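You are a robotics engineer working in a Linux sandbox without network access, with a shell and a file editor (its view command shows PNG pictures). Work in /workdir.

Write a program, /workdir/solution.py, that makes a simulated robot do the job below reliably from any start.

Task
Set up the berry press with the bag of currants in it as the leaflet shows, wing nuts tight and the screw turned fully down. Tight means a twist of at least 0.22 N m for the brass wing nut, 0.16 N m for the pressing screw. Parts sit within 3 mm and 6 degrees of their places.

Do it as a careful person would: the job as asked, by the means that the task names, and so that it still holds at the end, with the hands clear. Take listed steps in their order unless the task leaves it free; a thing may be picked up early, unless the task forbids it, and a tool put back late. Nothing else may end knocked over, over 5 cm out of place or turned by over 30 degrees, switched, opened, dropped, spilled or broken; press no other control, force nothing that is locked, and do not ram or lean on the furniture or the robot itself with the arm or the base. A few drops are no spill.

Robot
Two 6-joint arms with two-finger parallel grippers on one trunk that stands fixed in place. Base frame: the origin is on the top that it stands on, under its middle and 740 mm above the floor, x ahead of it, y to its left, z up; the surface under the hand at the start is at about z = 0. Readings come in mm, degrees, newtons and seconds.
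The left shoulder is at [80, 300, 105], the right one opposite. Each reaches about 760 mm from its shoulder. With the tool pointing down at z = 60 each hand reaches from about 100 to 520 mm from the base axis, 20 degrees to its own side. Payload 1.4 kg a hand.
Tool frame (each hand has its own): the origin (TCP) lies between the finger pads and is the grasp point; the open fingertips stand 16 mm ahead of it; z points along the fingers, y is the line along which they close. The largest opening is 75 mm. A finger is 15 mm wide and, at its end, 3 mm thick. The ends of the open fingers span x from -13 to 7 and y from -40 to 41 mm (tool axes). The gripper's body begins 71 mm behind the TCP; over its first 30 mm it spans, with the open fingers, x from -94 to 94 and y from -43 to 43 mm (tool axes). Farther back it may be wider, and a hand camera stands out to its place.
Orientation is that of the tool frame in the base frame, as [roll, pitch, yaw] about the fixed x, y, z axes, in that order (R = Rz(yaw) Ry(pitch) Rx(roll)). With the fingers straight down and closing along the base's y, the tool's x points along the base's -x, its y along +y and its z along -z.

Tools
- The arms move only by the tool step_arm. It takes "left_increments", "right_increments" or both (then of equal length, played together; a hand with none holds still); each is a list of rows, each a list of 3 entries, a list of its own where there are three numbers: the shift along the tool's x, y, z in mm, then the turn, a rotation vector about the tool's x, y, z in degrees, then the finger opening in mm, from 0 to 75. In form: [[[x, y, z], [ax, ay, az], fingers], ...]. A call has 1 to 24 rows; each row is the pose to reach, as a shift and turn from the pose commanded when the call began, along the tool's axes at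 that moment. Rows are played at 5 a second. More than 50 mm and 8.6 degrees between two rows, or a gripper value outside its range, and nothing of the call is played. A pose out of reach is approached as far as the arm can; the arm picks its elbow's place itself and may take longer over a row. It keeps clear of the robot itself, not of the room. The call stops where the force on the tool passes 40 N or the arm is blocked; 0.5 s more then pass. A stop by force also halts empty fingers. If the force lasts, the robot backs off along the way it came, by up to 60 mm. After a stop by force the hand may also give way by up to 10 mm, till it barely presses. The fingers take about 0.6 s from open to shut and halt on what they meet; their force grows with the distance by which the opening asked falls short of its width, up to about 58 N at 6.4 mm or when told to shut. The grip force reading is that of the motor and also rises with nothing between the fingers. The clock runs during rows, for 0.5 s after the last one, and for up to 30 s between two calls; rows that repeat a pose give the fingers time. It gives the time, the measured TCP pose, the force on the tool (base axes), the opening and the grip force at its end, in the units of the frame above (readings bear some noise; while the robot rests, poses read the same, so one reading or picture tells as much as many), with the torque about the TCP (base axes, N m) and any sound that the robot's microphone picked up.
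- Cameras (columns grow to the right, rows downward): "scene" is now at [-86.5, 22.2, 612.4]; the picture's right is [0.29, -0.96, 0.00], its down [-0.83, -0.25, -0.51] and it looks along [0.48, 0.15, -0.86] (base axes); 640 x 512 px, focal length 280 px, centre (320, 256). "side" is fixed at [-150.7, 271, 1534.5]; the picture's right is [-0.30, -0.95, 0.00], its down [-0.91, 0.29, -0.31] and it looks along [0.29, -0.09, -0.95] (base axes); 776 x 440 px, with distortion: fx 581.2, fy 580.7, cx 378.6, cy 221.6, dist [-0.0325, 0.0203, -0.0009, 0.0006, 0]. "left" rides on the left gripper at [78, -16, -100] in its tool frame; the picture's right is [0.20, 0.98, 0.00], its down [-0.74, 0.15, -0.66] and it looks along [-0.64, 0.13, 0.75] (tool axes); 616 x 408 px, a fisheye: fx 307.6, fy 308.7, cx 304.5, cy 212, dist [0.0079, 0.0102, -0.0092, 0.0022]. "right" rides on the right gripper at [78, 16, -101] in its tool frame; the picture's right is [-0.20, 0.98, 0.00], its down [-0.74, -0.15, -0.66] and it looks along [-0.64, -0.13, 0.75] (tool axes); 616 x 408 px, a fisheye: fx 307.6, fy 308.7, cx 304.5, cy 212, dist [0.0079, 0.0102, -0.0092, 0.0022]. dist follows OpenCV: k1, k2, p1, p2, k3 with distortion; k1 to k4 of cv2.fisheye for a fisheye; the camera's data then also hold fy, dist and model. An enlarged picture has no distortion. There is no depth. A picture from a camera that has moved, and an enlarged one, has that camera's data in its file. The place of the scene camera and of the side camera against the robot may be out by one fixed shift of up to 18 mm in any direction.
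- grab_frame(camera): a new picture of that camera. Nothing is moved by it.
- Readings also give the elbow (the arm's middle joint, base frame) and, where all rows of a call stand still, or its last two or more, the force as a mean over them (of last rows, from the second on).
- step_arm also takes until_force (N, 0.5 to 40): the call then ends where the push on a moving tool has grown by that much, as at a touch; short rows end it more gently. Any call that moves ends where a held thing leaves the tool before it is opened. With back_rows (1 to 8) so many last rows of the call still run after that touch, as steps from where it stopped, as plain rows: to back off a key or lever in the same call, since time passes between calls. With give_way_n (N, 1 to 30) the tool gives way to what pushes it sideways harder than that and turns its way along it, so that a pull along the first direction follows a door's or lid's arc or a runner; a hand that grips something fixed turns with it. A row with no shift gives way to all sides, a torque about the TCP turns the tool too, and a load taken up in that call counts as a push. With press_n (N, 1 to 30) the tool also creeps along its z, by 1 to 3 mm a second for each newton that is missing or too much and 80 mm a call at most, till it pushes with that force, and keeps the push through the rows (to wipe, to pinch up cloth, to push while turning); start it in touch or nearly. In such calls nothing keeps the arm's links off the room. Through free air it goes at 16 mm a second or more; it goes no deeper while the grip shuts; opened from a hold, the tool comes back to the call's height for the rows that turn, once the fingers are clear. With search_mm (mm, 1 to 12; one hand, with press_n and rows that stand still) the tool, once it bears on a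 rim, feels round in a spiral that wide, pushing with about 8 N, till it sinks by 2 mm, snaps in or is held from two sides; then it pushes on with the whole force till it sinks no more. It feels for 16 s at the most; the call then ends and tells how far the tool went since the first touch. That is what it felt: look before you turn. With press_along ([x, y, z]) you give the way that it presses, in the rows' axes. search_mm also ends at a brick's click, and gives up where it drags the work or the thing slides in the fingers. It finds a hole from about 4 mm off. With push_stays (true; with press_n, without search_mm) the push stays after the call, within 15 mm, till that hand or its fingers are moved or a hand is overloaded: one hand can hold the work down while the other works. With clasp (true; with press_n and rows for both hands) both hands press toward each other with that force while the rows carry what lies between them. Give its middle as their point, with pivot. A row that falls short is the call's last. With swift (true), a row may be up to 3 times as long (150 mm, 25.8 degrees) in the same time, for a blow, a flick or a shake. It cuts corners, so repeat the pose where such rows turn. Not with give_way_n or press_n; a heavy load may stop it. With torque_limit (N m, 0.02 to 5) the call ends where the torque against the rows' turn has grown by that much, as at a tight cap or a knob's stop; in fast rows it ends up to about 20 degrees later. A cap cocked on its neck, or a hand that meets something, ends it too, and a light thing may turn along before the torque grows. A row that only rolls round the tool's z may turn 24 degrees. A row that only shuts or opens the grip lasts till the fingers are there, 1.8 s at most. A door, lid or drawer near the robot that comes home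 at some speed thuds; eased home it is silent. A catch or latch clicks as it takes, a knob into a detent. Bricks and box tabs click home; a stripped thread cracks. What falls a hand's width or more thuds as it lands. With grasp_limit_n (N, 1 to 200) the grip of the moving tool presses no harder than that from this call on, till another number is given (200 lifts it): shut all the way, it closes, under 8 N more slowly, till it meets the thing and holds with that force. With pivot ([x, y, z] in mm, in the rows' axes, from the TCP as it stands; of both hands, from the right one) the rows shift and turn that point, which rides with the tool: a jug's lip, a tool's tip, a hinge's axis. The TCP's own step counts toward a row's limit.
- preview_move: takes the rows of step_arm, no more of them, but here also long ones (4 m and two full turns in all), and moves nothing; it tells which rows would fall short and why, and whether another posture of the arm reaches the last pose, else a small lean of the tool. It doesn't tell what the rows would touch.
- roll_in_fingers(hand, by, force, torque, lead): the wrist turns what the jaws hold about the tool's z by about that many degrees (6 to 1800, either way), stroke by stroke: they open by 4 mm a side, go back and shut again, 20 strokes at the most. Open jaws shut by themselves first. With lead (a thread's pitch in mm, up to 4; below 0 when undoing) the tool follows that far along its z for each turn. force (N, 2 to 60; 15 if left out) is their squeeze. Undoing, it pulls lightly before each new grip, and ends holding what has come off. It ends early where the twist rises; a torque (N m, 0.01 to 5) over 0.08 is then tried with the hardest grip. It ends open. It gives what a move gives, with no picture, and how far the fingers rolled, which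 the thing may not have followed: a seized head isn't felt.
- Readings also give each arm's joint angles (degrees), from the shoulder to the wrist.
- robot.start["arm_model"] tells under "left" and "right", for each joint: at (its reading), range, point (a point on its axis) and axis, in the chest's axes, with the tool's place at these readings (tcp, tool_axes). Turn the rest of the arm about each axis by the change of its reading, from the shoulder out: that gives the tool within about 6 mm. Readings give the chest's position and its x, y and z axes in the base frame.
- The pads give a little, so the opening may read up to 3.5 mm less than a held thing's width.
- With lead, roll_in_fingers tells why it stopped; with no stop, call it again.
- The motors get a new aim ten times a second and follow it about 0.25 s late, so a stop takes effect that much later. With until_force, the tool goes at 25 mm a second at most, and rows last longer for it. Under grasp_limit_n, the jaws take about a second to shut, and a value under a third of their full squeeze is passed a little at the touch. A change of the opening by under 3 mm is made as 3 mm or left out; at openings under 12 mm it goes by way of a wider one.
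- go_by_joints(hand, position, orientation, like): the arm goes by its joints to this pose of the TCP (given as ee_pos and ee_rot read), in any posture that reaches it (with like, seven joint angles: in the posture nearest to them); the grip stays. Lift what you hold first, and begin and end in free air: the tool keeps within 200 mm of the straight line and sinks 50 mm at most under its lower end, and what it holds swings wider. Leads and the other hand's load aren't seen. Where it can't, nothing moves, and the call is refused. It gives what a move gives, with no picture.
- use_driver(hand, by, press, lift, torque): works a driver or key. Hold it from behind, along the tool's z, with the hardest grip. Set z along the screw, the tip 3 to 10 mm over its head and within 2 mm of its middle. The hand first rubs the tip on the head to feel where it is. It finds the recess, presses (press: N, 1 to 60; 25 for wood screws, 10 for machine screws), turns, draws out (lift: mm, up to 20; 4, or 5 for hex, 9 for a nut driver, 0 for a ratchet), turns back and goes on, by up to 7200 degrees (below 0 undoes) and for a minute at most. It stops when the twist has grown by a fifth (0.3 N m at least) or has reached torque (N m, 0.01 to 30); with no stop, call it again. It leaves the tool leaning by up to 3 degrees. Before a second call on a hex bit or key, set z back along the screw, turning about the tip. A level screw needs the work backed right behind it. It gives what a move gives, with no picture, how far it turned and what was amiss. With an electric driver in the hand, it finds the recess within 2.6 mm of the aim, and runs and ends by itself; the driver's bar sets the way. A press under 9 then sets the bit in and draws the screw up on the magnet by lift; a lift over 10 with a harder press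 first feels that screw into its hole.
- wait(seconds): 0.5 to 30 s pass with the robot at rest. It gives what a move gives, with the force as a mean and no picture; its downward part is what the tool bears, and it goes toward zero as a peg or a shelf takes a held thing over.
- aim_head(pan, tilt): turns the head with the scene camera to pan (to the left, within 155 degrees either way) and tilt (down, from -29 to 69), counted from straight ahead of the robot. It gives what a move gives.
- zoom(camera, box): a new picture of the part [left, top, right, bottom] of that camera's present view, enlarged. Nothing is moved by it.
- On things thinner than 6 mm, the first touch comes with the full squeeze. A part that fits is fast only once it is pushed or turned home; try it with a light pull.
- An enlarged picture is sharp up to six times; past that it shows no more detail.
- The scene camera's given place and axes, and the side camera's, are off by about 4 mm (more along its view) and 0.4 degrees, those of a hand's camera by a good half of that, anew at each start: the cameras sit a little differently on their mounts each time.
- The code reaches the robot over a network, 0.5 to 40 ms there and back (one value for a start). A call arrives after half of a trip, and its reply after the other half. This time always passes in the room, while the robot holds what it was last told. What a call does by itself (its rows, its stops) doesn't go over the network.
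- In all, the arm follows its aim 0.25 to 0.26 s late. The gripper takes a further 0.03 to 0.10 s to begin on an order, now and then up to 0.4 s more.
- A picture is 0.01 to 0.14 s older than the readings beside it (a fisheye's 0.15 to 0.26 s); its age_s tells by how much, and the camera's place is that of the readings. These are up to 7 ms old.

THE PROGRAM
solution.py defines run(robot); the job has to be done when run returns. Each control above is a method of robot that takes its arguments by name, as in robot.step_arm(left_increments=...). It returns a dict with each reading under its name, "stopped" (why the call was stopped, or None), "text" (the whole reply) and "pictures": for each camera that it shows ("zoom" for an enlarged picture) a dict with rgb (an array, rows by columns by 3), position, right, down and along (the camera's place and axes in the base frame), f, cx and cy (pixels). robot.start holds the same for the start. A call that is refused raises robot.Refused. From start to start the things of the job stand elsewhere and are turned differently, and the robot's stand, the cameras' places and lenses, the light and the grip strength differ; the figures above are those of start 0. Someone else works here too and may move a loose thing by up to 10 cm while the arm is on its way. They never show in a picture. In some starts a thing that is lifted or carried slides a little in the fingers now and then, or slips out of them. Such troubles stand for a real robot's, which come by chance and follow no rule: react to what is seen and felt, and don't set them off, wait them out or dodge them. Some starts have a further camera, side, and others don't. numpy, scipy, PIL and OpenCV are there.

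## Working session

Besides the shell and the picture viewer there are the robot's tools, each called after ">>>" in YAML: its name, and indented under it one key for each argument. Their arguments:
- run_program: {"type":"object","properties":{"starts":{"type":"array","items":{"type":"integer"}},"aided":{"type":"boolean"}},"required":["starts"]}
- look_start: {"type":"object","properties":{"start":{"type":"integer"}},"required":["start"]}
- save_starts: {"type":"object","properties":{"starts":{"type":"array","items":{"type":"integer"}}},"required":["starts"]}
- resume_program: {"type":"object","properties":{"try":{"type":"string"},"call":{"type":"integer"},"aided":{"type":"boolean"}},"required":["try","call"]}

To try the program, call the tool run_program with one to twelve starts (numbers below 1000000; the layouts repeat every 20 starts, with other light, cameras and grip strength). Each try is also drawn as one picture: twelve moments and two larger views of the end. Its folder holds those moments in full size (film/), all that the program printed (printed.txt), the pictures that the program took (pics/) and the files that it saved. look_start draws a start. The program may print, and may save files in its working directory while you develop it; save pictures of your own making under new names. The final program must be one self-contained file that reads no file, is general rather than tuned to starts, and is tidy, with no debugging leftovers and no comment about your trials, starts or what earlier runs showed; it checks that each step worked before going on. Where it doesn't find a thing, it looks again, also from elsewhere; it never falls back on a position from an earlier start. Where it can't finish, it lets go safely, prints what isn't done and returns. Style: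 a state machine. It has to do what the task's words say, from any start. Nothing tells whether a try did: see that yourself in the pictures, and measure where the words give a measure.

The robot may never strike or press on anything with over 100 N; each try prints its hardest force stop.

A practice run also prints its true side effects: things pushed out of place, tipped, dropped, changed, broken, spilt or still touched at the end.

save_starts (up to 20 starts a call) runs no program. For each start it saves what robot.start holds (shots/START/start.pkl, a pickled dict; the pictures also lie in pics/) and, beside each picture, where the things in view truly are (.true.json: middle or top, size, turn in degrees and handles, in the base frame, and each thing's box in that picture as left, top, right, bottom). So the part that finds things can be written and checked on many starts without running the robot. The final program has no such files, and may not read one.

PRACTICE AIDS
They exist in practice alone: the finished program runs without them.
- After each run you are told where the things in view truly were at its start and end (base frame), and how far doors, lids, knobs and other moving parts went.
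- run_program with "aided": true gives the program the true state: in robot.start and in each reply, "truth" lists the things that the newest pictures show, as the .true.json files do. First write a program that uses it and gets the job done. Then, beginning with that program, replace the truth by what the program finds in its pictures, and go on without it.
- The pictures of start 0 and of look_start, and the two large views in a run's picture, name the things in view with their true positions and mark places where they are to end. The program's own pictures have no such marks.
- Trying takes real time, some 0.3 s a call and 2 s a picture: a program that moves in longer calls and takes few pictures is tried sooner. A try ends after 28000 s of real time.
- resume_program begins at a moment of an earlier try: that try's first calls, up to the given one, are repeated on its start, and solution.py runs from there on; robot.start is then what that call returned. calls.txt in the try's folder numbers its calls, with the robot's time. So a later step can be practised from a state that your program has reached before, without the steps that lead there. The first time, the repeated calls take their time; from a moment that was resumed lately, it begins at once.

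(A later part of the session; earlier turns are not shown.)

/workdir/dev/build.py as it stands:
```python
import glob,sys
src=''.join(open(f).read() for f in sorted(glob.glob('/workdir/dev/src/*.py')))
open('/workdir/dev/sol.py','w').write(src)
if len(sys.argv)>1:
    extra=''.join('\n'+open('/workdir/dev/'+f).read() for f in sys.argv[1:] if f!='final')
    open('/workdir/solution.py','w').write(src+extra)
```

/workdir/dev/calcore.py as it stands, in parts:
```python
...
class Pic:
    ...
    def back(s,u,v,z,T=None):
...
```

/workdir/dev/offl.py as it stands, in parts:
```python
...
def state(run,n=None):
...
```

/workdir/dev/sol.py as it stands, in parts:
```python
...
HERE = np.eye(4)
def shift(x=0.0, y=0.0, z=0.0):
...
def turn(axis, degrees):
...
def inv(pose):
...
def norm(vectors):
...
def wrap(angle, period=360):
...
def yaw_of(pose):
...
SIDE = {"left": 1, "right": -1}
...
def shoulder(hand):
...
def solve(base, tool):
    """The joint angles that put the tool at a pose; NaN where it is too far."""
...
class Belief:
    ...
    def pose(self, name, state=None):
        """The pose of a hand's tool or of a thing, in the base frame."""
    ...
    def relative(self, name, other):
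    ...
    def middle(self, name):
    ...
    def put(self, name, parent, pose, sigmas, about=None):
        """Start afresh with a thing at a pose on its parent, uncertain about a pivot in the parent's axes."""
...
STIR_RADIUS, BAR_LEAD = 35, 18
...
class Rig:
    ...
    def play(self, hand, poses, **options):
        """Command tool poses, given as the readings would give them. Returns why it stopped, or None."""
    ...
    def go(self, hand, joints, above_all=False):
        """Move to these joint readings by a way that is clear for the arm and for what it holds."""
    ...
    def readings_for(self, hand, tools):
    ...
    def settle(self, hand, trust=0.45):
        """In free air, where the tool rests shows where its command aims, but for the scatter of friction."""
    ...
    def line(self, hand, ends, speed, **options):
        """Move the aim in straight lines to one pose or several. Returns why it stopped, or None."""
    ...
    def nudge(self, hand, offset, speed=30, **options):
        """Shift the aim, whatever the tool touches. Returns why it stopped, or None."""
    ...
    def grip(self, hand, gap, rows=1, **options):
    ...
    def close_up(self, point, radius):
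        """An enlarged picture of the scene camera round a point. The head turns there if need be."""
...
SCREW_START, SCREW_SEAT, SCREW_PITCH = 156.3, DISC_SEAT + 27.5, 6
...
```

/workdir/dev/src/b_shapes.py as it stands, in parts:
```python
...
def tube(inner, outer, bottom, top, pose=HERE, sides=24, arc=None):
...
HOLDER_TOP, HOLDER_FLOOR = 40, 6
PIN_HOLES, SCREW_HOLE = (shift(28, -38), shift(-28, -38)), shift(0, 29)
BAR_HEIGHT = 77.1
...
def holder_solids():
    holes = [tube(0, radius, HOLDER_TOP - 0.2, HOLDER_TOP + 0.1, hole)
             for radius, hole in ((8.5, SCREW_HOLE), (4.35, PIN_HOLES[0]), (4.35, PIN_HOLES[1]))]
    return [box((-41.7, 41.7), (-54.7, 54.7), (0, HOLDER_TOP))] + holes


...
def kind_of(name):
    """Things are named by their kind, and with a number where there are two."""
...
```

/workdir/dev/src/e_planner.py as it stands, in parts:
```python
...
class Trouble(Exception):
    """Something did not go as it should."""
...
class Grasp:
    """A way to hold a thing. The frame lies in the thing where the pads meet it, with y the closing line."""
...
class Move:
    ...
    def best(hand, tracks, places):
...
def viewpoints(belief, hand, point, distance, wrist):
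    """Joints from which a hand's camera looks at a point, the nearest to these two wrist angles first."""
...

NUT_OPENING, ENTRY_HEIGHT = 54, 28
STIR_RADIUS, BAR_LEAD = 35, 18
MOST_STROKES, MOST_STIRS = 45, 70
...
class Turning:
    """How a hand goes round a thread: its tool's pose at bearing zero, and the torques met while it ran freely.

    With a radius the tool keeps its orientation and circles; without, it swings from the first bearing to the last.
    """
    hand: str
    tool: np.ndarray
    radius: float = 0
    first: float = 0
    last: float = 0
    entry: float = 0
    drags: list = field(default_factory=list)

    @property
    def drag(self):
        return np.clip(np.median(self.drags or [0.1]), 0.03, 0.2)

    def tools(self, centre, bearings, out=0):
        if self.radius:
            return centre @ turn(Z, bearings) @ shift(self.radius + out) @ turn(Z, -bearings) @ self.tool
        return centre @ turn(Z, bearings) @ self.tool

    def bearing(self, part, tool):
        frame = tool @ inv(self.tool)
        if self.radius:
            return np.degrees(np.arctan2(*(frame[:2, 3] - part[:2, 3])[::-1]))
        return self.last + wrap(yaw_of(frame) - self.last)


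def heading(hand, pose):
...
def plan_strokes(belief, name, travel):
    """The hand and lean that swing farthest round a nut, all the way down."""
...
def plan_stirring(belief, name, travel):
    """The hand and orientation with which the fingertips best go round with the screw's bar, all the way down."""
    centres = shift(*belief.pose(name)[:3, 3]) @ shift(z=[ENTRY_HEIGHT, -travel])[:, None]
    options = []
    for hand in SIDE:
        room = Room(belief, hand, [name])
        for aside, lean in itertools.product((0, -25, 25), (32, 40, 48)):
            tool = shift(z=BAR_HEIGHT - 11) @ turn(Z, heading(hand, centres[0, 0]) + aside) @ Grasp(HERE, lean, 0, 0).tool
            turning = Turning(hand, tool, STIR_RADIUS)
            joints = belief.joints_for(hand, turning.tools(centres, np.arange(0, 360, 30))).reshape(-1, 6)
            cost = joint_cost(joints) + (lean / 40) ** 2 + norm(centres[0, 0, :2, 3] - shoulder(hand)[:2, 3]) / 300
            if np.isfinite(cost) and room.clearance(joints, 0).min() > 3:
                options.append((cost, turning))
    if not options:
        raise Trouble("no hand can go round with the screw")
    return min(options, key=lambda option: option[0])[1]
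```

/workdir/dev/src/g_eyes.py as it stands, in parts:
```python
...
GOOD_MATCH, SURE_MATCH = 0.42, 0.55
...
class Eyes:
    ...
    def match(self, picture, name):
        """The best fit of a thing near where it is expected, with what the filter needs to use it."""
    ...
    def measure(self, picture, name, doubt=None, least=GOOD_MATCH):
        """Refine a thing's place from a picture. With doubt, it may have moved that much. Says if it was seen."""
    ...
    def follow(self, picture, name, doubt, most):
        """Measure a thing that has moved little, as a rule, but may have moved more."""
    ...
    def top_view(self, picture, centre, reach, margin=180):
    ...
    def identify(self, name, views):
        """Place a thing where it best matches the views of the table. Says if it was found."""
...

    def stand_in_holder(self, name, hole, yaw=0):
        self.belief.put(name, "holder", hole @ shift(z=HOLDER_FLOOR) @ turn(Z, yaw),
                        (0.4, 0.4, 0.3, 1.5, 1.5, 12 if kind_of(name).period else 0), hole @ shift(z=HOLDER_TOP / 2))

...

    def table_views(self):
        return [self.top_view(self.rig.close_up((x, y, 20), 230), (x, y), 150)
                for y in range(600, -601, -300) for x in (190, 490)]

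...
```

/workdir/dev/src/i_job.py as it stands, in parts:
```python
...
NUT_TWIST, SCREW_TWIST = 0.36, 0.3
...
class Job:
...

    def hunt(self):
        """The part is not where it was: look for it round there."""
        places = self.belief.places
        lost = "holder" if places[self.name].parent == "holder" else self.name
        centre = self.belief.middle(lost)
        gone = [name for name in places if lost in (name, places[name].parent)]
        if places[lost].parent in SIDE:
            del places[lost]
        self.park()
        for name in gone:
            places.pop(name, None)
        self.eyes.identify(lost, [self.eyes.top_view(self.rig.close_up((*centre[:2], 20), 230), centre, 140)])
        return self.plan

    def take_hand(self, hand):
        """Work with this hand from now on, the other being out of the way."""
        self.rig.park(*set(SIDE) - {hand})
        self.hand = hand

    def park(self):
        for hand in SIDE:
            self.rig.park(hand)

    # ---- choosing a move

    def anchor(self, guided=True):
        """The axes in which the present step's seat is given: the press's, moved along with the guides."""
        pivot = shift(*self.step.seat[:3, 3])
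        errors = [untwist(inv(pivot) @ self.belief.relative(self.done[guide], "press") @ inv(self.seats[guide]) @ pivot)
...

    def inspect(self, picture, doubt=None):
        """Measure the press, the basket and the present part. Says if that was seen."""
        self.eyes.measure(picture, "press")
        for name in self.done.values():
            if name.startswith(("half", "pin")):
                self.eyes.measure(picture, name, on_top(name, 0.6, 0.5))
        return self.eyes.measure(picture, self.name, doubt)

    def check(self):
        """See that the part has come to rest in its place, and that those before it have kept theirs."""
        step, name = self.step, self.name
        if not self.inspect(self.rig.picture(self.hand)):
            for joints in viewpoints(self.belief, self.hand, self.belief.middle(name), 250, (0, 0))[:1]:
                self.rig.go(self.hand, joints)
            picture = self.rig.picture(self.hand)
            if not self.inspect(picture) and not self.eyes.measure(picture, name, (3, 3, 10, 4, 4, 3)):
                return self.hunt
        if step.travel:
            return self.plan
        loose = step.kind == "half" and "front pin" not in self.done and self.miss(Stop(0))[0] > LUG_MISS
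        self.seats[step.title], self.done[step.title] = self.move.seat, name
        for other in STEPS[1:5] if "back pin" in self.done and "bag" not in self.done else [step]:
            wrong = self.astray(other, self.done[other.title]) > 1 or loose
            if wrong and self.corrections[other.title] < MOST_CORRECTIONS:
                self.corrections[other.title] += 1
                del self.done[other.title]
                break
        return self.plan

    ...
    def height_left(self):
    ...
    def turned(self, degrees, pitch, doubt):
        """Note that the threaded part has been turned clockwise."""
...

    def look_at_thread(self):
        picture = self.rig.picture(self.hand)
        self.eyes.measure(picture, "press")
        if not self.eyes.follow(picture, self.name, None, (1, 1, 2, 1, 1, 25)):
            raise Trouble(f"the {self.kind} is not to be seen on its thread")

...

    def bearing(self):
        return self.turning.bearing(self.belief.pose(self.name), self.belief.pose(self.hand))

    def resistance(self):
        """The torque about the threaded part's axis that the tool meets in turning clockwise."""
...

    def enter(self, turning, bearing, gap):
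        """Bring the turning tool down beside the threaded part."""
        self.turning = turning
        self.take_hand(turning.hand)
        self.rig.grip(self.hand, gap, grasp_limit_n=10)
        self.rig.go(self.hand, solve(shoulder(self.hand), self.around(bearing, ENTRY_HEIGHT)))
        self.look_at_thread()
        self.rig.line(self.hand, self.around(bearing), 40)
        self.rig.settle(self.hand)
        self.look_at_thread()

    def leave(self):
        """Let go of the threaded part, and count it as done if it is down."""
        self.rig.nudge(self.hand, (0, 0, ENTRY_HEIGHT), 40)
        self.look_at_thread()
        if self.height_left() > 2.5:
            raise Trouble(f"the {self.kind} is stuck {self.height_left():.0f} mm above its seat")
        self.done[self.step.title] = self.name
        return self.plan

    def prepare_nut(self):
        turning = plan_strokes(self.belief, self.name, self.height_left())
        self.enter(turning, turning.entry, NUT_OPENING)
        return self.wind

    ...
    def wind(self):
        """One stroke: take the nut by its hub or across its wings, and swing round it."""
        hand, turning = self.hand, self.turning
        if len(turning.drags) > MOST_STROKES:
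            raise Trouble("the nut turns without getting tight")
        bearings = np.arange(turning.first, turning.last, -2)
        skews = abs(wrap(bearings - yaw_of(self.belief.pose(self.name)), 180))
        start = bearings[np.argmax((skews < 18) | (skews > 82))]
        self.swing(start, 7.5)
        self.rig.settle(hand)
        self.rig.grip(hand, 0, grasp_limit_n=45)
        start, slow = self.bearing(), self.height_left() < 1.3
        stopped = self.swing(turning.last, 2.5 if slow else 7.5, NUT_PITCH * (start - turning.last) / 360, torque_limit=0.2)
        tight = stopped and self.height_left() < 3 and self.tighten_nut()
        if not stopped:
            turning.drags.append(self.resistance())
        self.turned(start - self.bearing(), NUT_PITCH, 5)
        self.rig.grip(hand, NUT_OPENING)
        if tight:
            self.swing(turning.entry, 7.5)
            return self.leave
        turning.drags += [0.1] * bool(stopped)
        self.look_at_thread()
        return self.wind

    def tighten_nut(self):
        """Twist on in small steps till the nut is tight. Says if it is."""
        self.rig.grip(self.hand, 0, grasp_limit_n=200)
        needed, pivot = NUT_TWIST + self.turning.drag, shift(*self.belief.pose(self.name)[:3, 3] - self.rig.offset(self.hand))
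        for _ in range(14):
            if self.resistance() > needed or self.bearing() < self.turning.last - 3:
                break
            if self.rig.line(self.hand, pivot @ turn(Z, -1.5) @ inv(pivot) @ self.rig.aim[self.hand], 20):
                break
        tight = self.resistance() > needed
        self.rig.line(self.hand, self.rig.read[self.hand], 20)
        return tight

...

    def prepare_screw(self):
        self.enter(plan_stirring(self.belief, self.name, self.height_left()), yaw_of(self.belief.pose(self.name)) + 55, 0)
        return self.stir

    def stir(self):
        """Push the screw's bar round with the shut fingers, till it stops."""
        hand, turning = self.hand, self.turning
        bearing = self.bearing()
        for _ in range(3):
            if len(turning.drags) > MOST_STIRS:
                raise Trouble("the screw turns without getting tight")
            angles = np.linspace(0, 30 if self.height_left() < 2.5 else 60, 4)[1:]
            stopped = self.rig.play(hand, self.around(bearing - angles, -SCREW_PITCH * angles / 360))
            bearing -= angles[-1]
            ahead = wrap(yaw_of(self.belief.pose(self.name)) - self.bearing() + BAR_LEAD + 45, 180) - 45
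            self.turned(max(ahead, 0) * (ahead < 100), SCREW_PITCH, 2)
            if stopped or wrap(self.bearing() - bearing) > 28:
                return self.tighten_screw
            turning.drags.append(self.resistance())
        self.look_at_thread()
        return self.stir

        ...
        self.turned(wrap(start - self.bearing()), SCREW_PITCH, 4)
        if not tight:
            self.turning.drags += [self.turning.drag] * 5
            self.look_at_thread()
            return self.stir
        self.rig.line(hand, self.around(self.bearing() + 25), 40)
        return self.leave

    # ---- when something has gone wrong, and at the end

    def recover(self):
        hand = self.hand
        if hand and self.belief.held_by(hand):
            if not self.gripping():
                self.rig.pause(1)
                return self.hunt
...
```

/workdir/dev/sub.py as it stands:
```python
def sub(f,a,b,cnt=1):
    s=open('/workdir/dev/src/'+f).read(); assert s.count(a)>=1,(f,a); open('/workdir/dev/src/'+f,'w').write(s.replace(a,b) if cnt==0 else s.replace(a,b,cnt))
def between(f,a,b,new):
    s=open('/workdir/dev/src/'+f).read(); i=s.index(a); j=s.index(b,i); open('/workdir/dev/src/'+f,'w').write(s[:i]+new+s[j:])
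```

```bash
cd /workdir/dev && python3 - <<'EOF'
from sub import *
sub('i_job.py','wrap(yaw_of(self.belief.pose(self.name)) - self.bearing() + BAR_LEAD + 45, 180) - 45','wrap(yaw_of(self.belief.pose(self.name)) - self.bearing() + BAR_LEAD - 45, 180) + 45')
EOF
python3 build.py x_dev.py; ./lg 022_start7 478 500 "see . (press|half|pin|yoke)" | cut -c1-190;  ./lg 022_start7 646 664 "see . (press|half|pin|yoke)" | cut -c1-190
```

```text
[478 616] >r 15r -7.2 2.8 2.6 | 41.1 -1.7 91.1 g0 torque_limit=0.2 @ 346.7 -147.8 180.1 F -1.2 -2.5 1.1 M -0.07 0.16 0.04 gap 18.6 42.5 
[479 618] >r 1r 0.0 0.0 0.0 g54 @ 347.0 -149.2 180.6 F -1.7 -0.8 -1.6 M 0.02 -0.01 0.02 gap 53.4 0.1 
[480 618] see r nut 2 OK q0.84 n151 inn -0.5 -0.1 -0.2 -0.6 1.2 -4.4 | press -0.0 100.1 158.8 -0.2 -0.1 127.6
[480 618] == wind | left nut nut 2 wall 285
[481 621] >r 12r -2.7 -5.8 2.3 | -32.0 1.3 -70.8 g54 @ 345.8 -157.0 179.7 F -1.5 -0.6 -1.2 M -0.01 -0.07 -0.01 gap 53.4 0.1 
[482 622] >r 1r 0.0 0.0 0.0 g0 grasp_limit_n=45 @ 345.7 -156.2 179.8 F 0.5 0.7 0.3 M 0.02 0.06 -0.01 gap 42.6 43.3 
[483 628] >r 24r -3.3 4.4 1.1 | 23.9 -1.0 53.2 g0 torque_limit=0.2 @ 345.3 -149.8 180.2 F 0.5 0.3 -0.1 M -0.07 0.03 0.08 gap 42.6 43.5 
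[484 630] >r 9r -0.8 1.7 0.1 | 8.0 -0.4 17.7 g0 torque_limit=0.2 @ 346.9 -148.3 180.2 F -2.1 -1.7 1.2 M -0.05 0.08 0.03 gap 42.6 43.7 
[485 631] >r 1r 0.0 -0.0 0.0 g54 @ 346.8 -148.1 180.3 F -0.5 -0.9 -1.0 M 0.02 0.02 0.05 gap 53.4 0.1 
[486 631] see r nut 2 OK q0.75 n167 inn 0.0 -0.8 -0.6 1.1 0.4 -0.2 | press -0.0 100.0 158.4 0.1 0.0 50.4
[486 631] == wind | left nut nut 2 wall 301
[487 635] >r 15r -3.4 -7.2 2.7 | -41.1 1.7 -91.2 g54 @ 346.6 -157.9 179.1 F -3.6 -1.2 -2.4 M 0.02 -0.03 -0.03 gap 53.4 0.1 
[488 636] >r 1r 0.0 -0.0 0.0 g0 grasp_limit_n=45 @ 348.1 -159.1 178.6 F -4.4 0.1 0.3 M -0.07 -0.16 -0.03 gap 18.6 44.6 
[489 639] >r 24r -3.6 3.5 1.5 | 24.1 -1.0 53.4 g0 torque_limit=0.2 @ 345.9 -156.4 178.7 F -2.4 -1.6 0.2 M 0.10 0.00 0.01 gap 18.6 43.3 STOP 10 (right hand): the torque grew by the amount ask
[489 639] == tighten_nut | left nut nut 2 wall 310
[490 640] >r 1r 0.0 0.0 0.0 g0 grasp_limit_n=200 @ 345.9 -156.5 178.7 F -1.8 -0.2 -0.9 M 0.13 0.05 0.05 gap 18.6 44.2 
[491 641] >r 2r 0.0 0.2 -0.0 | 0.6 -0.0 1.4 g0 @ 345.7 -156.3 178.7 F 2.5 -0.5 2.1 M 0.02 0.06 0.17 gap 18.6 43.1 
[492 642] >r 2r 0.0 0.2 -0.0 | 0.6 -0.0 1.4 g0 @ 345.6 -156.1 178.7 F 2.9 -0.1 3.5 M 0.10 0.10 0.31 gap 18.6 43.5 
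[493 642] >r 2r 0.0 0.2 -0.0 | 0.6 -0.0 1.4 g0 @ 345.5 -156.0 178.7 F -1.5 -3.6 -0.4 M 0.16 0.00 0.41 gap 18.6 43.0 
[494 643] >r 2r 0.0 0.2 -0.0 | 0.6 -0.0 1.4 g0 @ 345.5 -155.9 178.7 F 0.5 -2.2 -0.2 M 0.07 0.02 0.42 gap 18.6 44.0 
[495 644] >r 2r 0.0 0.2 -0.0 | 0.6 -0.0 1.4 g0 @ 345.7 -156.2 178.7 F -1.6 -1.7 0.1 M -0.01 -0.03 0.49 gap 18.6 43.4 
[496 645] >r 2r -0.1 -0.5 0.0 | -0.9 0.1 -3.3 g0 @ 345.6 -156.0 178.7 F 0.4 0.7 0.8 M -0.13 -0.01 0.03 gap 18.6 43.6 
[497 646] >r 1r 0.0 0.0 0.0 g54 @ 345.6 -156.0 178.7 F 0.6 -0.4 -0.2 M -0.03 -0.01 0.01 gap 53.8 0.2 
[498 648] >r 4r -0.5 1.8 -0.3 | 6.4 -0.2 15.7 g54 @ 343.8 -154.6 178.9 F 2.6 0.4 0.8 M 0.04 0.07 -0.02 gap 53.8 0.0 
[498 648] == leave | left nut nut 2 wall 325
[499 649] >r 5r -10.9 0.2 -25.8 g54 @ 345.3 -153.9 206.8 F 0.5 -1.0 -0.7 M 0.02 -0.02 0.04 gap 53.8 0.1 
[500 649] see r nut 2 OK q0.82 n132 inn 1.0 0.1 -0.8 -0.7 0.6 -4.7 | press -0.1 100.1 158.3 -0.2 0.2 22.6
[500 649] == plan | right nut nut 2 wall 327
[500 649] == approach | right nut nut 1 right lean 24 w21 cost 2.0 final True wall 327
[646 909] >r 24r -3.8 3.4 1.8 | 23.9 -1.1 53.2 g0 torque_limit=0.2 @ 347.2 -345.2 179.4 F -3.6 -0.3 0.0 M 0.04 -0.10 0.10 gap 42.6 43.0 
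[647 911] >r 9r -0.8 1.7 0.2 | 8.0 -0.4 17.7 g0 torque_limit=0.2 @ 349.3 -344.3 180.0 F -3.2 0.0 0.7 M 0.09 -0.06 0.07 gap 42.6 42.5 
[648 912] >r 1r -0.0 -0.0 0.0 g54 @ 348.6 -344.8 179.0 F -0.8 -0.8 -1.4 M 0.07 -0.03 0.01 gap 53.4 0.0 
[649 912] see r nut 1 OK q0.74 n178 inn -0.0 0.6 0.3 0.4 0.3 -2.2 | press -0.1 -100.4 157.9 0.3 0.1 11.3
[649 912] == wind | right nut nut 1 wall 657
[650 916] >r 14r -3.7 -7.8 2.1 | -40.1 1.8 -89.3 g54 @ 342.9 -352.9 178.8 F -3.0 1.0 -1.5 M -0.05 0.00 -0.02 gap 53.4 0.0 
[651 917] >r 1r 0.0 0.0 0.0 g0 grasp_limit_n=45 @ 343.5 -353.4 178.3 F -2.6 2.0 -0.3 M -0.14 -0.04 0.00 gap 18.9 43.5 
[652 922] >r 24r -4.0 3.3 2.2 | 24.1 -1.2 53.7 g0 torque_limit=0.2 @ 343.5 -349.2 178.2 F 0.7 -1.1 1.7 M -0.16 0.07 0.05 gap 18.6 42.1 STOP 13 (right hand): the torque grew by the amount ask
[652 922] == tighten_nut | right nut nut 1 wall 671
[653 922] >r 1r 0.0 0.0 -0.0 g0 grasp_limit_n=200 @ 343.5 -349.3 178.2 F 1.1 0.0 1.9 M -0.07 0.06 0.02 gap 18.6 41.7 
[654 923] >r 2r -0.0 0.2 0.0 | 0.6 -0.0 1.4 g0 @ 343.5 -349.0 178.2 F 1.4 -0.2 2.4 M 0.04 -0.03 0.17 gap 18.6 41.3 
[655 924] >r 2r -0.0 0.2 0.0 | 0.6 -0.0 1.4 g0 @ 343.5 -348.7 178.2 F 2.1 -1.5 2.1 M 0.14 -0.02 0.28 gap 18.6 41.5 
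[656 925] >r 2r -0.0 0.2 0.0 | 0.6 -0.0 1.4 g0 @ 343.6 -349.0 178.2 F 2.5 -2.4 3.4 M 0.07 0.01 0.31 gap 18.6 42.1 
[657 926] >r 2r -0.0 0.2 0.0 | 0.6 -0.0 1.4 g0 @ 343.4 -349.6 178.4 F 2.7 -1.5 2.2 M -0.08 0.08 0.37 gap 18.6 41.7 
[658 927] >r 2r -0.0 0.2 0.0 | 0.6 -0.0 1.4 g0 @ 343.6 -349.6 178.4 F -2.5 -1.7 0.0 M 0.05 -0.09 0.42 gap 18.6 41.9 
[659 928] >r 2r -0.0 0.2 0.0 | 0.6 -0.0 1.4 g0 @ 343.8 -348.7 178.2 F -2.7 -1.5 0.6 M 0.11 -0.14 0.42 gap 18.6 42.1 
[660 929] >r 2r -0.1 -0.5 0.0 | -0.5 0.0 -3.0 g0 @ 343.8 -348.6 178.2 F -0.6 -0.1 1.2 M -0.01 0.02 0.06 gap 18.6 41.6 
[661 930] >r 1r 0.0 0.0 0.0 g54 @ 343.8 -348.5 178.2 F 0.0 -0.3 0.5 M 0.03 0.00 0.01 gap 53.8 0.1 
[662 930] >r 2r -0.6 -1.0 0.1 | 2.0 -0.2 5.1 g54 @ 344.0 -350.0 177.9 F -2.4 0.7 -2.5 M 0.01 -0.01 0.04 gap 53.8 0.1 
[662 930] == leave | right nut nut 1 wall 691
[663 932] >r 5r -10.8 -0.0 -25.8 g54 @ 344.8 -350.6 207.0 F -1.3 0.5 -1.9 M -0.01 -0.02 0.02 gap 53.8 0.0 
[664 932] see r nut 1 OK q0.73 n115 inn 1.3 0.4 -0.7 0.1 -1.4 -3.4 | press -0.0 -100.3 157.8 0.2 -0.0 -24.4
[664 932] == plan | screw nut 1 wall 693
[664 932] == approach | screw screw right lean -12 w13.4 cost 1.8 final True wall 693
```

>>> resume_program:
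  try: "022_start7"
  call: 692

```text
start 7: the program ran to its end; ended at 1041 s after 77 calls; force stops 0; side effects: none; picture: runs/023_start7/film.png
truly, at the start (base frame, mm): wooden drain grid middle [501.0, -200.0, 8.0], turned 142.0 degrees; stave basket half middle [180.0, -154.0, 45.0], turned 121.0 degrees; stave basket half middle [262.0, 71.0, 45.0], turned 80.0 degrees; brass-headed pin middle [272.0, -610.0, 47.0], turned -99.0 degrees; brass-headed pin middle [263.0, -666.0, 47.0], turned -99.0 degrees; tied bag of currants middle [484.0, 195.0, 37.0], turned -147.0 degrees; green pressing disc middle [200.0, -389.0, 14.0], turned 31.0 degrees; green yoke middle [497.0, -670.0, 9.0], turned 135.0 degrees; brass wing nut middle [378.0, -465.0, 11.0], turned -103.0 degrees; brass wing nut middle [550.0, -373.0, 11.0], turned -142.0 degrees; pressing screw middle [96.0, -614.0, 10.0], turned -101.0 degrees; pin holder middle [305.0, -644.0, 20.0], turned -99.0 degrees; must basin middle [690.0, 230.0, 43.0], turned -90.0 degrees
truly, at the end (base frame, mm): stave basket half middle [350.0, -276.0, 81.0], turned 90.0 degrees; stave basket half middle [349.0, -223.0, 81.0], turned -90.0 degrees; brass-headed pin middle [278.0, -249.0, 94.0], turned -30.0 degrees; brass-headed pin middle [422.0, -250.0, 94.0], turned -42.0 degrees; green pressing disc middle [350.0, -250.0, 112.0], turned 105.0 degrees; green yoke middle [350.0, -249.0, 153.0], turned -90.0 degrees; brass wing nut middle [350.0, -350.0, 169.0], turned -24.0 degrees; brass wing nut middle [350.0, -150.0, 169.0], turned -156.0 degrees; pressing screw middle [350.0, -249.0, 170.0], turned 110.0 degrees
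The press is set up.
done 11 {} {'disc': 2} sim 1042 wall 130 calls 769
```

```bash
cd /workdir/dev && ./lg 023_start7 692 700 "see . (press|half|pin|yoke)" | cut -c1-190; ./lg 023_start7 736 770 "see . (press|half|pin|yoke)" | cut -c1-190; ls /workdir/runs/023_start7; tail -3 /workdir/runs/023_start7/calls.txt | cut -c1-200
```

```text
[692 968] resumed /workdir/runs/022_start7/st/0692_968.00_stir.pkl 0.22360679774996628
[692 968] == stir | screw screw wall 0
[693 969] >r 3r 25.8 -18.5 -15.1 | 0.0 -0.2 0.1 g0 @ 354.4 -282.9 238.4 F 3.4 0.5 3.5 M 0.00 0.04 -0.02 gap 0.0 8.9 
[694 970] >r 3r 25.9 17.0 -15.5 | 0.1 0.0 -0.0 g0 @ 323.6 -272.6 241.0 F 3.2 -0.3 3.0 M 0.00 0.02 0.05 gap 0.0 8.4 
[695 971] >r 3r 0.3 34.4 1.1 | 0.1 -0.1 -0.1 g0 @ 315.4 -241.8 237.0 F -1.4 -1.7 -4.2 M -0.05 -0.08 0.01 gap 0.0 8.8 
[696 971] see r screw OK q0.72 n122 inn 0.9 -0.7 -0.5 -0.6 -0.8 -3.1 | press 2.0 1.2 153.2 -0.7 -1.2 141.1
[696 971] == stir | screw screw wall 6
[697 973] >r 3r -18.9 19.9 13.7 | -0.3 0.2 -0.0 g0 @ 330.2 -219.6 232.7 F -2.6 -2.5 -2.7 M -0.02 0.01 0.01 gap 0.0 8.1 
[698 974] >r 3r -28.0 -12.2 17.4 | 0.1 -0.0 0.0 g0 @ 363.4 -224.1 232.5 F -3.8 -0.3 -2.4 M 0.00 0.06 -0.06 gap 0.0 8.1 
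[699 975] >r 3r -5.0 -34.6 3.8 g0 @ 377.4 -252.5 233.6 F 2.0 1.9 4.3 M 0.05 0.11 -0.02 gap 0.0 8.2 
[700 975] see r screw OK q0.70 n197 inn 2.1 -1.2 2.3 0.7 0.2 -8.0 | press 2.6 0.9 152.5 1.3 -0.4 -27.4
[700 975] == stir | screw screw wall 14
[736 1006] see r screw OK q0.74 n157 inn -0.1 0.1 -0.2 0.9 0.0 1.2 | press 2.7 1.6 127.2 0.1 -1.5 35.4
[736 1006] == stir | screw screw wall 79
[737 1007] >r 3r -5.0 -12.7 3.1 | 0.2 0.0 0.1 g0 @ 373.4 -236.4 208.3 F -4.1 0.3 -1.5 M -0.02 -0.04 -0.06 gap 0.0 9.3 
[738 1008] >r 3r -0.4 -17.7 0.6 | -0.0 0.1 0.0 g0 @ 379.1 -250.7 208.9 F 2.7 2.5 3.1 M 0.05 0.08 -0.02 gap 0.0 8.2 
[739 1010] >r 3r 7.5 -15.7 -4.0 | -0.0 0.1 0.0 g0 @ 376.5 -265.5 210.1 F 2.7 3.0 3.8 M -0.01 0.09 -0.05 gap 0.0 8.2 
[740 1010] see r screw OK q0.82 n212 inn -1.0 -0.6 0.0 0.1 0.5 -12.2 | press 2.2 1.9 125.8 1.3 -0.7 -51.1
[740 1010] == stir | screw screw wall 86
[741 1011] >r 3r 7.5 -5.9 -3.6 | 0.1 -0.0 0.1 g0 @ 374.6 -270.3 211.1 F 4.4 4.7 2.1 M -0.01 0.01 -0.03 gap 0.0 8.2 
[742 1012] >r 3r 14.7 -5.5 -8.9 | -0.0 0.1 -0.0 g0 @ 369.1 -277.6 214.6 F 7.1 4.7 2.2 M 0.02 0.05 -0.05 gap 0.0 8.3 
[742 1012] == tighten_screw | screw screw wall 90
[743 1013] >r 3r -13.8 -1.0 -0.6 | -2.2 -4.5 0.3 g0 @ 368.8 -283.5 218.9 F 1.3 1.0 -0.4 M 0.06 -0.07 0.00 gap 0.0 8.7 
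[744 1014] >r 2r 2.0 -2.5 -1.5 g0 @ 368.0 -285.4 219.9 F 3.8 1.2 2.2 M 0.04 -0.05 -0.04 gap 0.0 8.3 
[745 1015] >r 2r 2.0 -2.5 -1.5 g0 @ 367.8 -288.3 221.3 F 3.1 0.9 2.7 M 0.09 -0.02 -0.04 gap 0.0 8.6 
[746 1016] >r 2r 2.0 -2.5 -1.5 g0 @ 367.7 -291.2 221.8 F 2.3 2.0 4.0 M 0.01 -0.04 -0.02 gap 0.0 8.7 
[747 1016] >r 2r 2.0 -2.5 -1.5 g0 @ 364.5 -293.0 222.1 F 1.6 1.7 5.6 M 0.03 -0.10 -0.03 gap 0.0 8.1 
[748 1018] >r 2r 2.0 -2.5 -1.5 g0 @ 359.6 -295.5 220.0 F 1.1 0.8 4.1 M 0.01 -0.04 0.02 gap 0.0 8.7 
[749 1018] >r 2r 2.0 -2.5 -1.5 g0 @ 353.8 -300.7 217.5 F 3.1 0.4 2.3 M 0.08 -0.04 -0.01 gap 0.0 8.5 
[750 1019] >r 2r -4.5 1.4 -0.3 | -0.3 -0.6 0.2 g0 @ 354.9 -301.0 219.3 F -1.7 0.7 -2.8 M 0.00 -0.05 -0.01 gap 0.0 8.6 
[751 1019] see r screw OK q0.73 n213 inn 0.9 -0.4 1.0 1.2 -0.7 20.3 | press 2.6 1.5 125.8 1.5 -1.3 -67.1
[751 1019] == stir | screw screw wall 103
[752 1020] >r 3r 16.5 16.3 1.8 | 2.4 5.0 -0.5 g0 @ 342.4 -288.9 209.4 F 1.8 -0.5 2.2 M -0.10 -0.06 -0.01 gap 0.0 8.9 
[753 1022] >r 3r 13.4 9.8 -7.1 | 0.1 0.0 -0.0 g0 @ 325.4 -279.2 208.1 F 2.2 -0.6 1.8 M 0.01 -0.05 0.04 gap 0.0 9.1 
[754 1023] >r 3r 7.3 15.9 -3.7 | 0.1 -0.0 -0.0 g0 @ 314.0 -263.6 207.1 F 2.2 -0.3 2.1 M -0.01 -0.02 0.05 gap 0.0 8.1 
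[755 1023] see r screw OK q0.53 n53 inn 1.1 -0.4 -0.8 -0.5 -0.4 3.7 | press 2.6 1.7 123.4 2.9 0.9 -173.1
[755 1023] == stir | screw screw wall 108
[756 1024] >r 3r 0.6 17.2 1.8 | -0.1 0.0 -0.2 g0 @ 309.5 -247.4 205.1 F -0.8 -1.7 -0.7 M 0.02 -0.01 0.03 gap 0.0 8.2 
[757 1025] >r 3r -7.8 15.4 5.2 | 0.1 -0.1 0.0 g0 @ 315.5 -230.5 203.7 F -1.4 -1.9 -3.1 M 0.02 0.05 0.05 gap 0.0 8.2 
[758 1026] >r 3r -13.3 9.0 8.5 | 0.0 -0.1 0.0 g0 @ 321.2 -224.8 203.1 F -7.1 -3.7 7.3 M 0.11 -0.21 0.06 gap 0.0 8.0 
[759 1026] see r screw OK q0.77 n159 inn -0.7 -1.3 3.4 -0.3 0.2 -8.3 | press 3.1 1.7 125.3 -1.6 -2.0 111.7
[759 1026] == stir | screw screw wall 112
[760 1028] >r 3r -3.9 1.0 -0.9 | -0.3 0.1 -0.1 g0 @ 321.4 -224.5 204.2 F -5.8 -2.9 7.3 M 0.02 -0.17 0.02 gap 0.0 8.5 
[760 1028] == tighten_screw | screw screw wall 114
[761 1028] >r 2r 7.3 1.7 -1.7 | 1.1 2.8 -0.8 g0 @ 320.6 -224.1 204.6 F -4.5 -3.2 2.5 M 0.06 -0.14 0.04 gap 0.0 8.5 
[762 1029] >r 2r -2.3 2.4 1.2 g0 @ 320.7 -223.7 204.4 F -7.7 -5.4 5.8 M 0.11 -0.22 -0.01 gap 0.0 8.7 
[763 1030] >r 2r -2.3 2.4 1.2 g0 @ 320.8 -223.3 204.3 F -6.6 -4.8 9.0 M 0.13 -0.23 0.03 gap 0.0 8.8 
[764 1031] >r 2r -2.3 2.4 1.2 g0 @ 321.4 -222.9 204.1 F -7.7 -6.9 9.8 M 0.15 -0.23 0.00 gap 0.0 8.9 
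[765 1033] >r 5r 13.2 -12.4 -6.7 | 3.0 2.2 -1.4 g0 @ 320.6 -224.7 204.3 F 2.1 0.1 2.6 M -0.04 0.06 0.01 gap 0.0 8.8 
[766 1034] >r 5r 11.1 -23.7 -7.1 | -3.9 -4.9 2.3 g0 @ 312.0 -249.8 207.5 F 0.8 1.3 1.4 M -0.02 0.04 -0.03 gap 0.0 8.4 
[766 1034] == leave | screw screw wall 124
[767 1036] >r 5r -14.3 0.3 -24.1 g0 @ 312.8 -249.4 235.6 F -1.2 -0.8 -0.4 M -0.05 -0.05 -0.05 gap 0.0 8.4 
[768 1036] see r screw OK q0.85 n182 inn -0.2 -1.2 0.3 -1.1 -0.6 -10.7 | press 3.2 1.9 125.8 -1.3 -2.2 110.5
[768 1036] == plan | END screw wall 126
[768 1036] == finish | END screw wall 126
[769 1042] >r 24r 526.2 -371.1 -254.7 | 77.3 -5.0 107.8 g0 @ -212.6 -697.9 179.4 F 2.3 3.3 -2.3 M 0.01 -0.03 -0.06 gap 0.0 8.8 
[769 1042] FINAL {'grid': '-0.2 -0.4 29.6 -0.5 -0.2 179.8', 'left half': '-1.0 1.1 36.0 0.1 -0.1 89.8', 'right half': '-1.2 0.6 36.1 -0.0 -0.1 -90.0', 'front pin': '-73.3 1.1 52.4 -0.1 0.7 1
calls.txt
film
film.png
log.txt
ov
pics
printed.txt
solution.py
st
767 1035.7 s step_arm
768 1035.7 s grab_frame
769 1041.5 s step_arm
```

View /workdir/runs/023_start7/film.png

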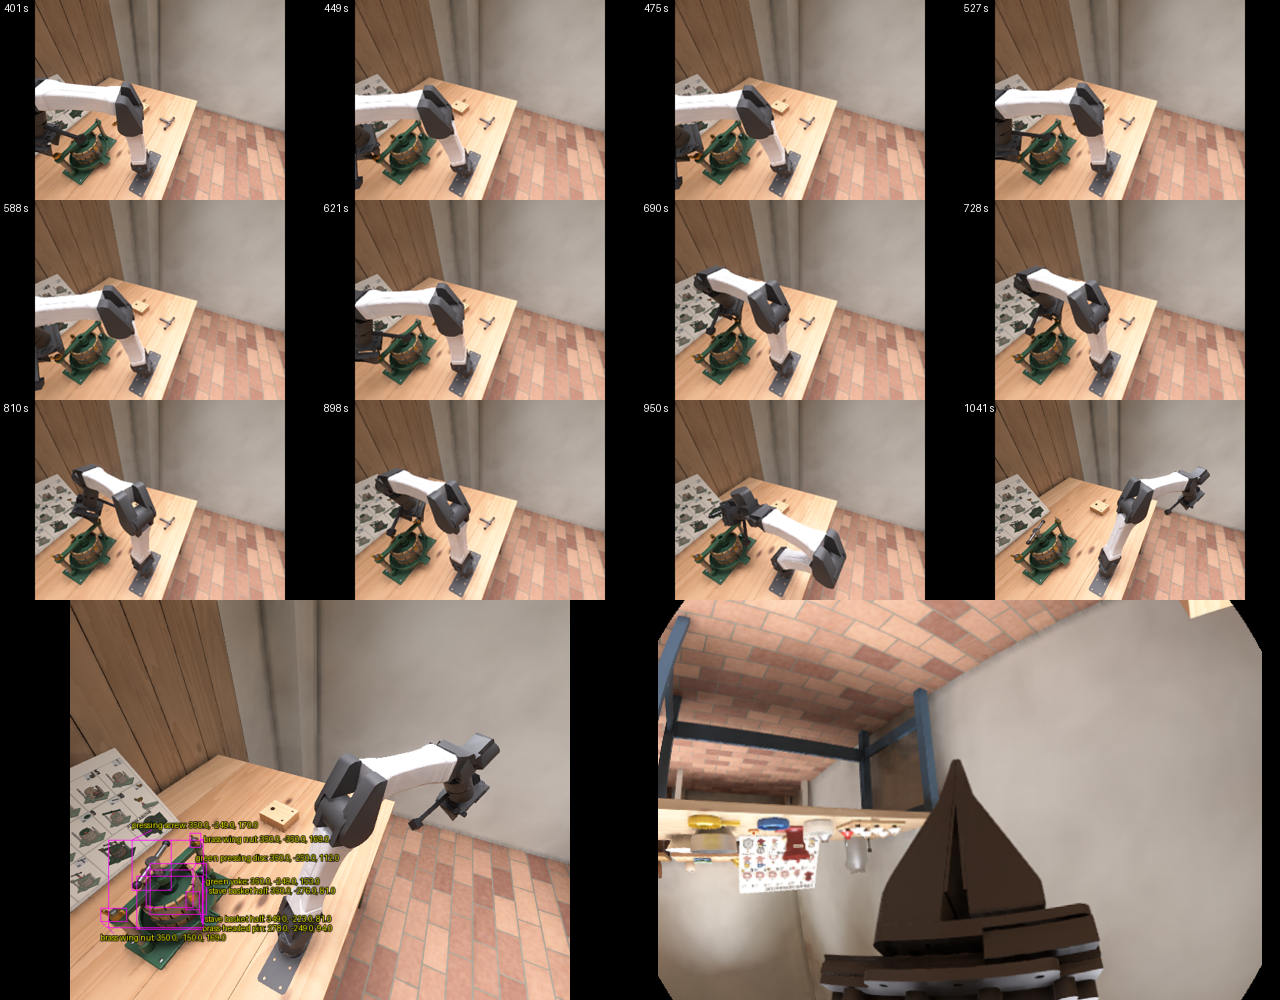

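```bash
cd /workdir/dev && python3 - <<'EOF'
from sub import *
between('g_eyes.py','    def stand_in_holder(','    def table_views','''    def choose(self, picture, name, parent, poses, sigmas, least=SURE_MATCH):
        """Place a thing at that one of the poses on its parent which the picture bears out best. Says if any is."""
        def quality(pose):
            self.belief.put(name, parent, pose, sigmas)
            found = self.match(picture, name)[0]
            return found.quality if found else 0

        self.belief.put(name, parent, max(poses, key=quality) if len(poses) > 1 else poses[0], sigmas)
        if not self.measure(picture, name, least=least):
            del self.belief.places[name]
        return name in self.belief.places

    def look_into_holder(self, picture):
        """Find the pins in their holes, and the screw if it stands in its own."""
        pins = [name for name in self.belief.missing if name.startswith("pin")]
        taken = [self.belief.relative(name, "holder") for name in self.belief.places if name.startswith("pin")]
        for hole in PIN_HOLES:
            if pins and all(norm(pose[:2, 3] - hole[:2, 3]) > 10 for pose in taken):
                if self.choose(picture, pins[0], "holder", [hole], (0.6, 0.6, 0.3, 1.5, 1.5, 0), GOOD_MATCH):
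                    pins.pop(0)
        if "screw" in self.belief.missing:
            self.choose(picture, "screw", "holder", SCREW_HOLE @ turn(Z, np.arange(0, 180, 30)), (0.7, 0.7, 0.3, 1.5, 1.5, 12), 0.65)
        self.measure(picture, "holder")

''')
sub('b_shapes.py','PIN_HOLES, SCREW_HOLE = (shift(28, -38), shift(-28, -38)), shift(0, 29)','PIN_HOLES, SCREW_HOLE = shift([28, -28], -38, HOLDER_FLOOR), shift(0, 29, HOLDER_FLOOR)')
sub('b_shapes.py','''    holes = [tube(0, radius, HOLDER_TOP - 0.2, HOLDER_TOP + 0.1, hole)''','''    holes = [tube(0, radius, -0.2, 0.1, shift(*hole[:2, 3], HOLDER_TOP))''')
# stirring geometry
sub('e_planner.py','STIR_RADIUS, BAR_LEAD = 35, 18','STIR_RADIUS, BAR_LEAD = 40, 20')
sub('e_planner.py','''            tool = shift(z=BAR_HEIGHT - 11) @ turn(Z, heading(hand, centres[0, 0]) + aside) @ Grasp(HERE, lean, 0, 0).tool
            turning = Turning(hand, tool, STIR_RADIUS)''','''            forward = heading(hand, centres[0, 0]) + aside
            tool = turn(Z, forward) @ shift(5, 0, BAR_HEIGHT - 14) @ Grasp(HERE, lean, 0, 0).tool
            turning = Turning(hand, tool, STIR_RADIUS, entry=forward + 90)''')
sub('e_planner.py','''    With a radius the tool keeps its orientation and circles; without, it swings from the first bearing to the last.
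''','''    With a radius the tool keeps its orientation and circles; without, it swings from the first bearing to the last.
    It comes and goes best near the bearing of entry.
''')
sub('e_planner.py','''    def tools(self, centre, bearings, out=0):
        if self.radius:
            return centre @ turn(Z, bearings) @ shift(self.radius + out) @''','''    def tools(self, centre, bearings):
        if self.radius:
            return centre @ turn(Z, bearings) @ shift(self.radius) @''')
sub('e_planner.py','ENTRY_HEIGHT = 54, 28','ENTRY_HEIGHT = 54, 32')
between('i_job.py','    def look_at_thread(self):','    def bearing(self):','''    def find_seated(self, picture, heights, yaws):
        """Look for the part in its place, at these heights and turns from its seat. Says if it is there."""
        poses = inv(self.belief.pose("press")) @ self.anchor() @ self.step.seat @ shift(z=heights)[:, None] @ turn(Z, yaws)
        sigmas = (0.5, 0.5, 1.5, 0.8, 0.8, 12) if self.step.travel else (2.5, 2.5, 2, 2, 2, 12 * bool(kind_of(self.name).period))
        return self.eyes.choose(picture, self.name, "press", poses.reshape(-1, 4, 4), sigmas, GOOD_MATCH)

    def look_at_thread(self, afresh=False):
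        picture = self.rig.picture(self.hand)
        self.eyes.measure(picture, "press")
        if afresh or not self.eyes.follow(picture, self.name, None, (0.5, 0.5, 2, 0.5, 0.5, 25)):
            yaws = yaw_of(self.belief.relative(self.name, "press")) + np.arange(0, 180, 30)
            if not self.find_seated(picture, [self.height_left() - self.step.travel], yaws):
                raise Trouble(f"the {self.kind} is not to be seen on its thread")

    def around(self, bearings, up=0):
        """The readings for the turning tool at bearings about the threaded part."""
        centre = shift(*self.belief.pose(self.name)[:3, 3])
        return self.rig.readings_for(self.hand, self.turning.tools(centre @ shift(z=up), bearings))

''')
between('i_job.py','    def enter(self','    def leave(self)','''    def enter(self, bearing, gap):
        """Bring the turning tool down beside the threaded part."""
        self.take_hand(self.turning.hand)
        self.rig.grip(self.hand, gap, grasp_limit_n=10)
        self.rig.go(self.hand, solve(shoulder(self.hand), self.around(bearing, ENTRY_HEIGHT)))
        self.look_at_thread(afresh=True)
        self.rig.line(self.hand, self.around(bearing), 40)
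        self.rig.settle(self.hand)
        self.look_at_thread()

''')
sub('i_job.py','''        turning = plan_strokes(self.belief, self.name, self.height_left())
        self.enter(turning, turning.entry, NUT_OPENING)''','''        self.turning = plan_strokes(self.belief, self.name, self.height_left())
        self.enter(self.turning.entry, NUT_OPENING)''')
sub('i_job.py','self.rig.grip(hand, 0, grasp_limit_n=45)','self.rig.grip(hand, 0, grasp_limit_n=60)')
sub('i_job.py','''        self.rig.grip(self.hand, 0, grasp_limit_n=200)
''','')
between('i_job.py','    def prepare_screw(self):','    # ---- when something','''    def bar(self):
        """The bearing of that end of the screw's bar which is pushed away from the robot."""
        return self.turning.entry + wrap(yaw_of(self.belief.pose(self.name)) - self.turning.entry, 180)

    def prepare_screw(self):
        self.turning = plan_stirring(self.belief, self.name, self.height_left())
        self.enter(self.bar() + 55, 0)
        return self.stir

    def follow_bar(self):
        """Note how far the fingers have pushed the bar on."""
        ahead = wrap(yaw_of(self.belief.pose(self.name)) - self.bearing() + BAR_LEAD - 30, 180) + 30
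        self.turned(max(ahead, 0), SCREW_PITCH, 4)

    def stir(self):
        """Push the screw's bar round with the shut fingers, till it holds them back."""
        turning, bearing = self.turning, self.bearing()
        for _ in range(3):
            if len(turning.drags) > MOST_STIRS:
                raise Trouble("the screw turns without getting tight")
            angles = np.linspace(0, 40 if self.height_left() < 2.5 else 60, 4)[1:]
            stopped = self.rig.play(self.hand, self.around(bearing - angles, -SCREW_PITCH * angles / 360))
            bearing -= angles[-1]
            self.follow_bar()
            if stopped or wrap(self.bearing() - bearing) > 28:
                return self.tighten_screw
            turning.drags.append(self.resistance())
        self.look_at_thread()
        return self.stir

    def tighten_screw(self):
        """Push the bar on, away from the robot, where the fingers can't ride up on it, till the screw is tight."""
        hand = self.hand
        self.rig.line(hand, self.around(self.bearing() + 25), 40)
        self.look_at_thread()
        if abs(wrap(self.bar() + 45 - self.bearing())) > 90:
            self.rig.nudge(hand, (0, 0, ENTRY_HEIGHT), 40)
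            self.enter(self.bar() + 45, 0)
        start, needed = self.bar(), SCREW_TWIST + self.turning.drag
        self.rig.line(hand, self.around(start + np.array([BAR_LEAD, 5])), 30)
        for _ in range(14):
            tangent = -turn(Z, self.bearing() - BAR_LEAD)[:3, 1]
            if self.resistance() > needed or wrap(start - self.bearing()) > 15 or self.rig.nudge(hand, 3.5 * tangent):
                break
        tight = self.resistance() > needed
        self.follow_bar()
        self.rig.line(hand, self.around(self.bearing() + 25), 40)
        if tight:
            return self.leave
        self.turning.drags += [self.turning.drag] * 5
        self.look_at_thread()
        return self.stir

''')
between('i_job.py','    def hunt(self):','    def take_hand','''    def hunt(self):
        """The part is not where it was: look for it round there."""
        places, step = self.belief.places, self.step
        lost = "holder" if places[self.name].parent == "holder" else self.name
        centre = self.belief.middle(lost)
        over_seat = norm((inv(step.seat) @ self.belief.relative(lost, "press"))[:2, 3]) < 40
        gone = [name for name in places if lost in (name, places[name].parent)]
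        if places[lost].parent in SIDE:
            del places[lost]
        if over_seat and self.seek_seated():
            return self.plan
        self.park()
        for name in gone:
            places.pop(name, None)
        self.eyes.identify(lost, [self.eyes.top_view(self.rig.close_up((*centre[:2], 20), 230), centre, 140)])
        return self.plan

    def seek_seated(self):
        """Look from above for the part in its place. Says if it is there."""
        step, point = self.step, (self.anchor() @ self.step.seat)[:3, 3]
        for joints in viewpoints(self.belief, self.hand, point + (0, 0, 20), 220, (0, 0))[:1]:
            self.rig.go(self.hand, joints)
        picture = self.rig.picture(self.hand)
        self.eyes.measure(picture, "press")
        yaws = np.arange(0, 180, 30) if kind_of(self.name).period == 180 else [0]
        return self.find_seated(picture, -np.arange(0, step.travel + 2, 4), yaws)

''')
sub('i_job.py','''        if not self.inspect(self.rig.picture(self.hand)):
            for joints in viewpoints(self.belief, self.hand, self.belief.middle(name), 250, (0, 0))[:1]:
                self.rig.go(self.hand, joints)
            picture = self.rig.picture(self.hand)
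            if not self.inspect(picture) and not self.eyes.measure(picture, name, (3, 3, 10, 4, 4, 3)):
                return self.hunt
''','''        if not self.inspect(self.rig.picture(self.hand)) and not self.seek_seated():
            raise Trouble(f"the {self.kind} is not to be seen in its place")
''')
sub('i_job.py','def inspect(self, picture, doubt=None):','def inspect(self, picture):')
sub('i_job.py','return self.eyes.measure(picture, self.name, doubt)\n','return self.eyes.follow(picture, self.name, None, (2, 2, 8, 3, 3, 3))\n')
EOF
python3 build.py x_dev.py; cat t5.py; cat > t13.py <<'EOF'
from offl import *
j=state('022_start7',687); b=j.belief
for d in (160,190,220,250,280):
    for p in ((350,-250,60),(350,-250,130),(350,-150,190)):
        print(d,p,len(viewpoints(b,'right',np.array(p),d,(0,0))),len(viewpoints(b,'left',np.array(p),d,(0,0))))
EOF
OMP_NUM_THREADS=1 python3 t13.py
```

```text
from offl import *
import sys
PR={0:(350,150),1:(300,-100),2:(350,250),3:(350,50),4:(350,200),5:(350,-50),6:(350,150),7:(350,-250),8:(350,250),9:(350,50),10:(350,-50),11:(300,0),12:(350,50),13:(350,-50),14:(350,50),15:(350,-150),16:(350,-50),17:(350,200),18:(350,200),19:(350,-50)}
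def world(s):
    b=Belief(); b.joints={h:park_joints(h) for h in SIDE}
    for n,T in truth(s).items(): b.put(n,'table',T,np.zeros(6))
    b.put('press','table',shift(*PR[s]),np.zeros(6)); return b
if __name__=='__main__':
  only=sys.argv[1]
  for s in map(int,sys.argv[2:]):
    b=world(s); t0=time.time(); out=[]
    for step,n in zip(STEPS,PARTS):
        if n not in b.places: out.append(n+' ?'); continue
        tr=b.pose('press')@step.tracks; k=n.split()[0]; txt=''
        for it in range(3 if only=='all' or k in only else 0):
            rests=[] if k=='pin' else free_spots(b,n)
            m=plan_move(b,n,tr,LIFTS[k],rests)
            if m is None: txt+='NONE'; break
            txt+=f"{m.hand[0]}{m.grasp.lean}"+(f"w{m.grasp.width:.0f}z{m.grasp.frame[2,3]:.0f}" if k in('grid','screw') else '')+f"({m.cost:.1f})"
            h=m.hand; b.joints[h]=b.joints_for(h,shift(z=LIFTS[k])@b.pose(n)@m.symmetry@m.grasp.tool); t1=time.time()
            r=Room(b,h,[n]).route(b.joints_for(h,m.track[0]@m.grasp.tool),m.grasp.width,apply(inv(m.grasp.tool),kind_of(n).shape.cloud(7)))
            txt+='[NOWAY]' if r is None else f"[{len(r[0])},{len(r[2])},z{b.frames(h,np.array(r[1]))[-1][:,2,3].max():.0f}]"
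            b.joints[h]=park_joints(h)
            if m.final: break
            b.put(n,'table',m.track[-1],np.zeros(6)); txt+='>'
        b.put(n,'table',b.pose('press')@step.seat@shift(z=-10*(k=='nut')),np.zeros(6))
        if txt: out.append(k[:2]+':'+txt)
    print(s,' '.join(out),round(time.time()-t0),flush=True)
160 (350, -250, 60) 0 0
160 (350, -250, 130) 0 0
160 (350, -150, 190) 5 16
190 (350, -250, 60) 0 0
190 (350, -250, 130) 0 0
190 (350, -150, 190) 16 23
220 (350, -250, 60) 0 0
220 (350, -250, 130) 6 0
220 (350, -150, 190) 20 19
250 (350, -250, 60) 3 0
250 (350, -250, 130) 11 0
250 (350, -150, 190) 15 16
280 (350, -250, 60) 31 3
280 (350, -250, 130) 20 10
280 (350, -150, 190) 9 13
```

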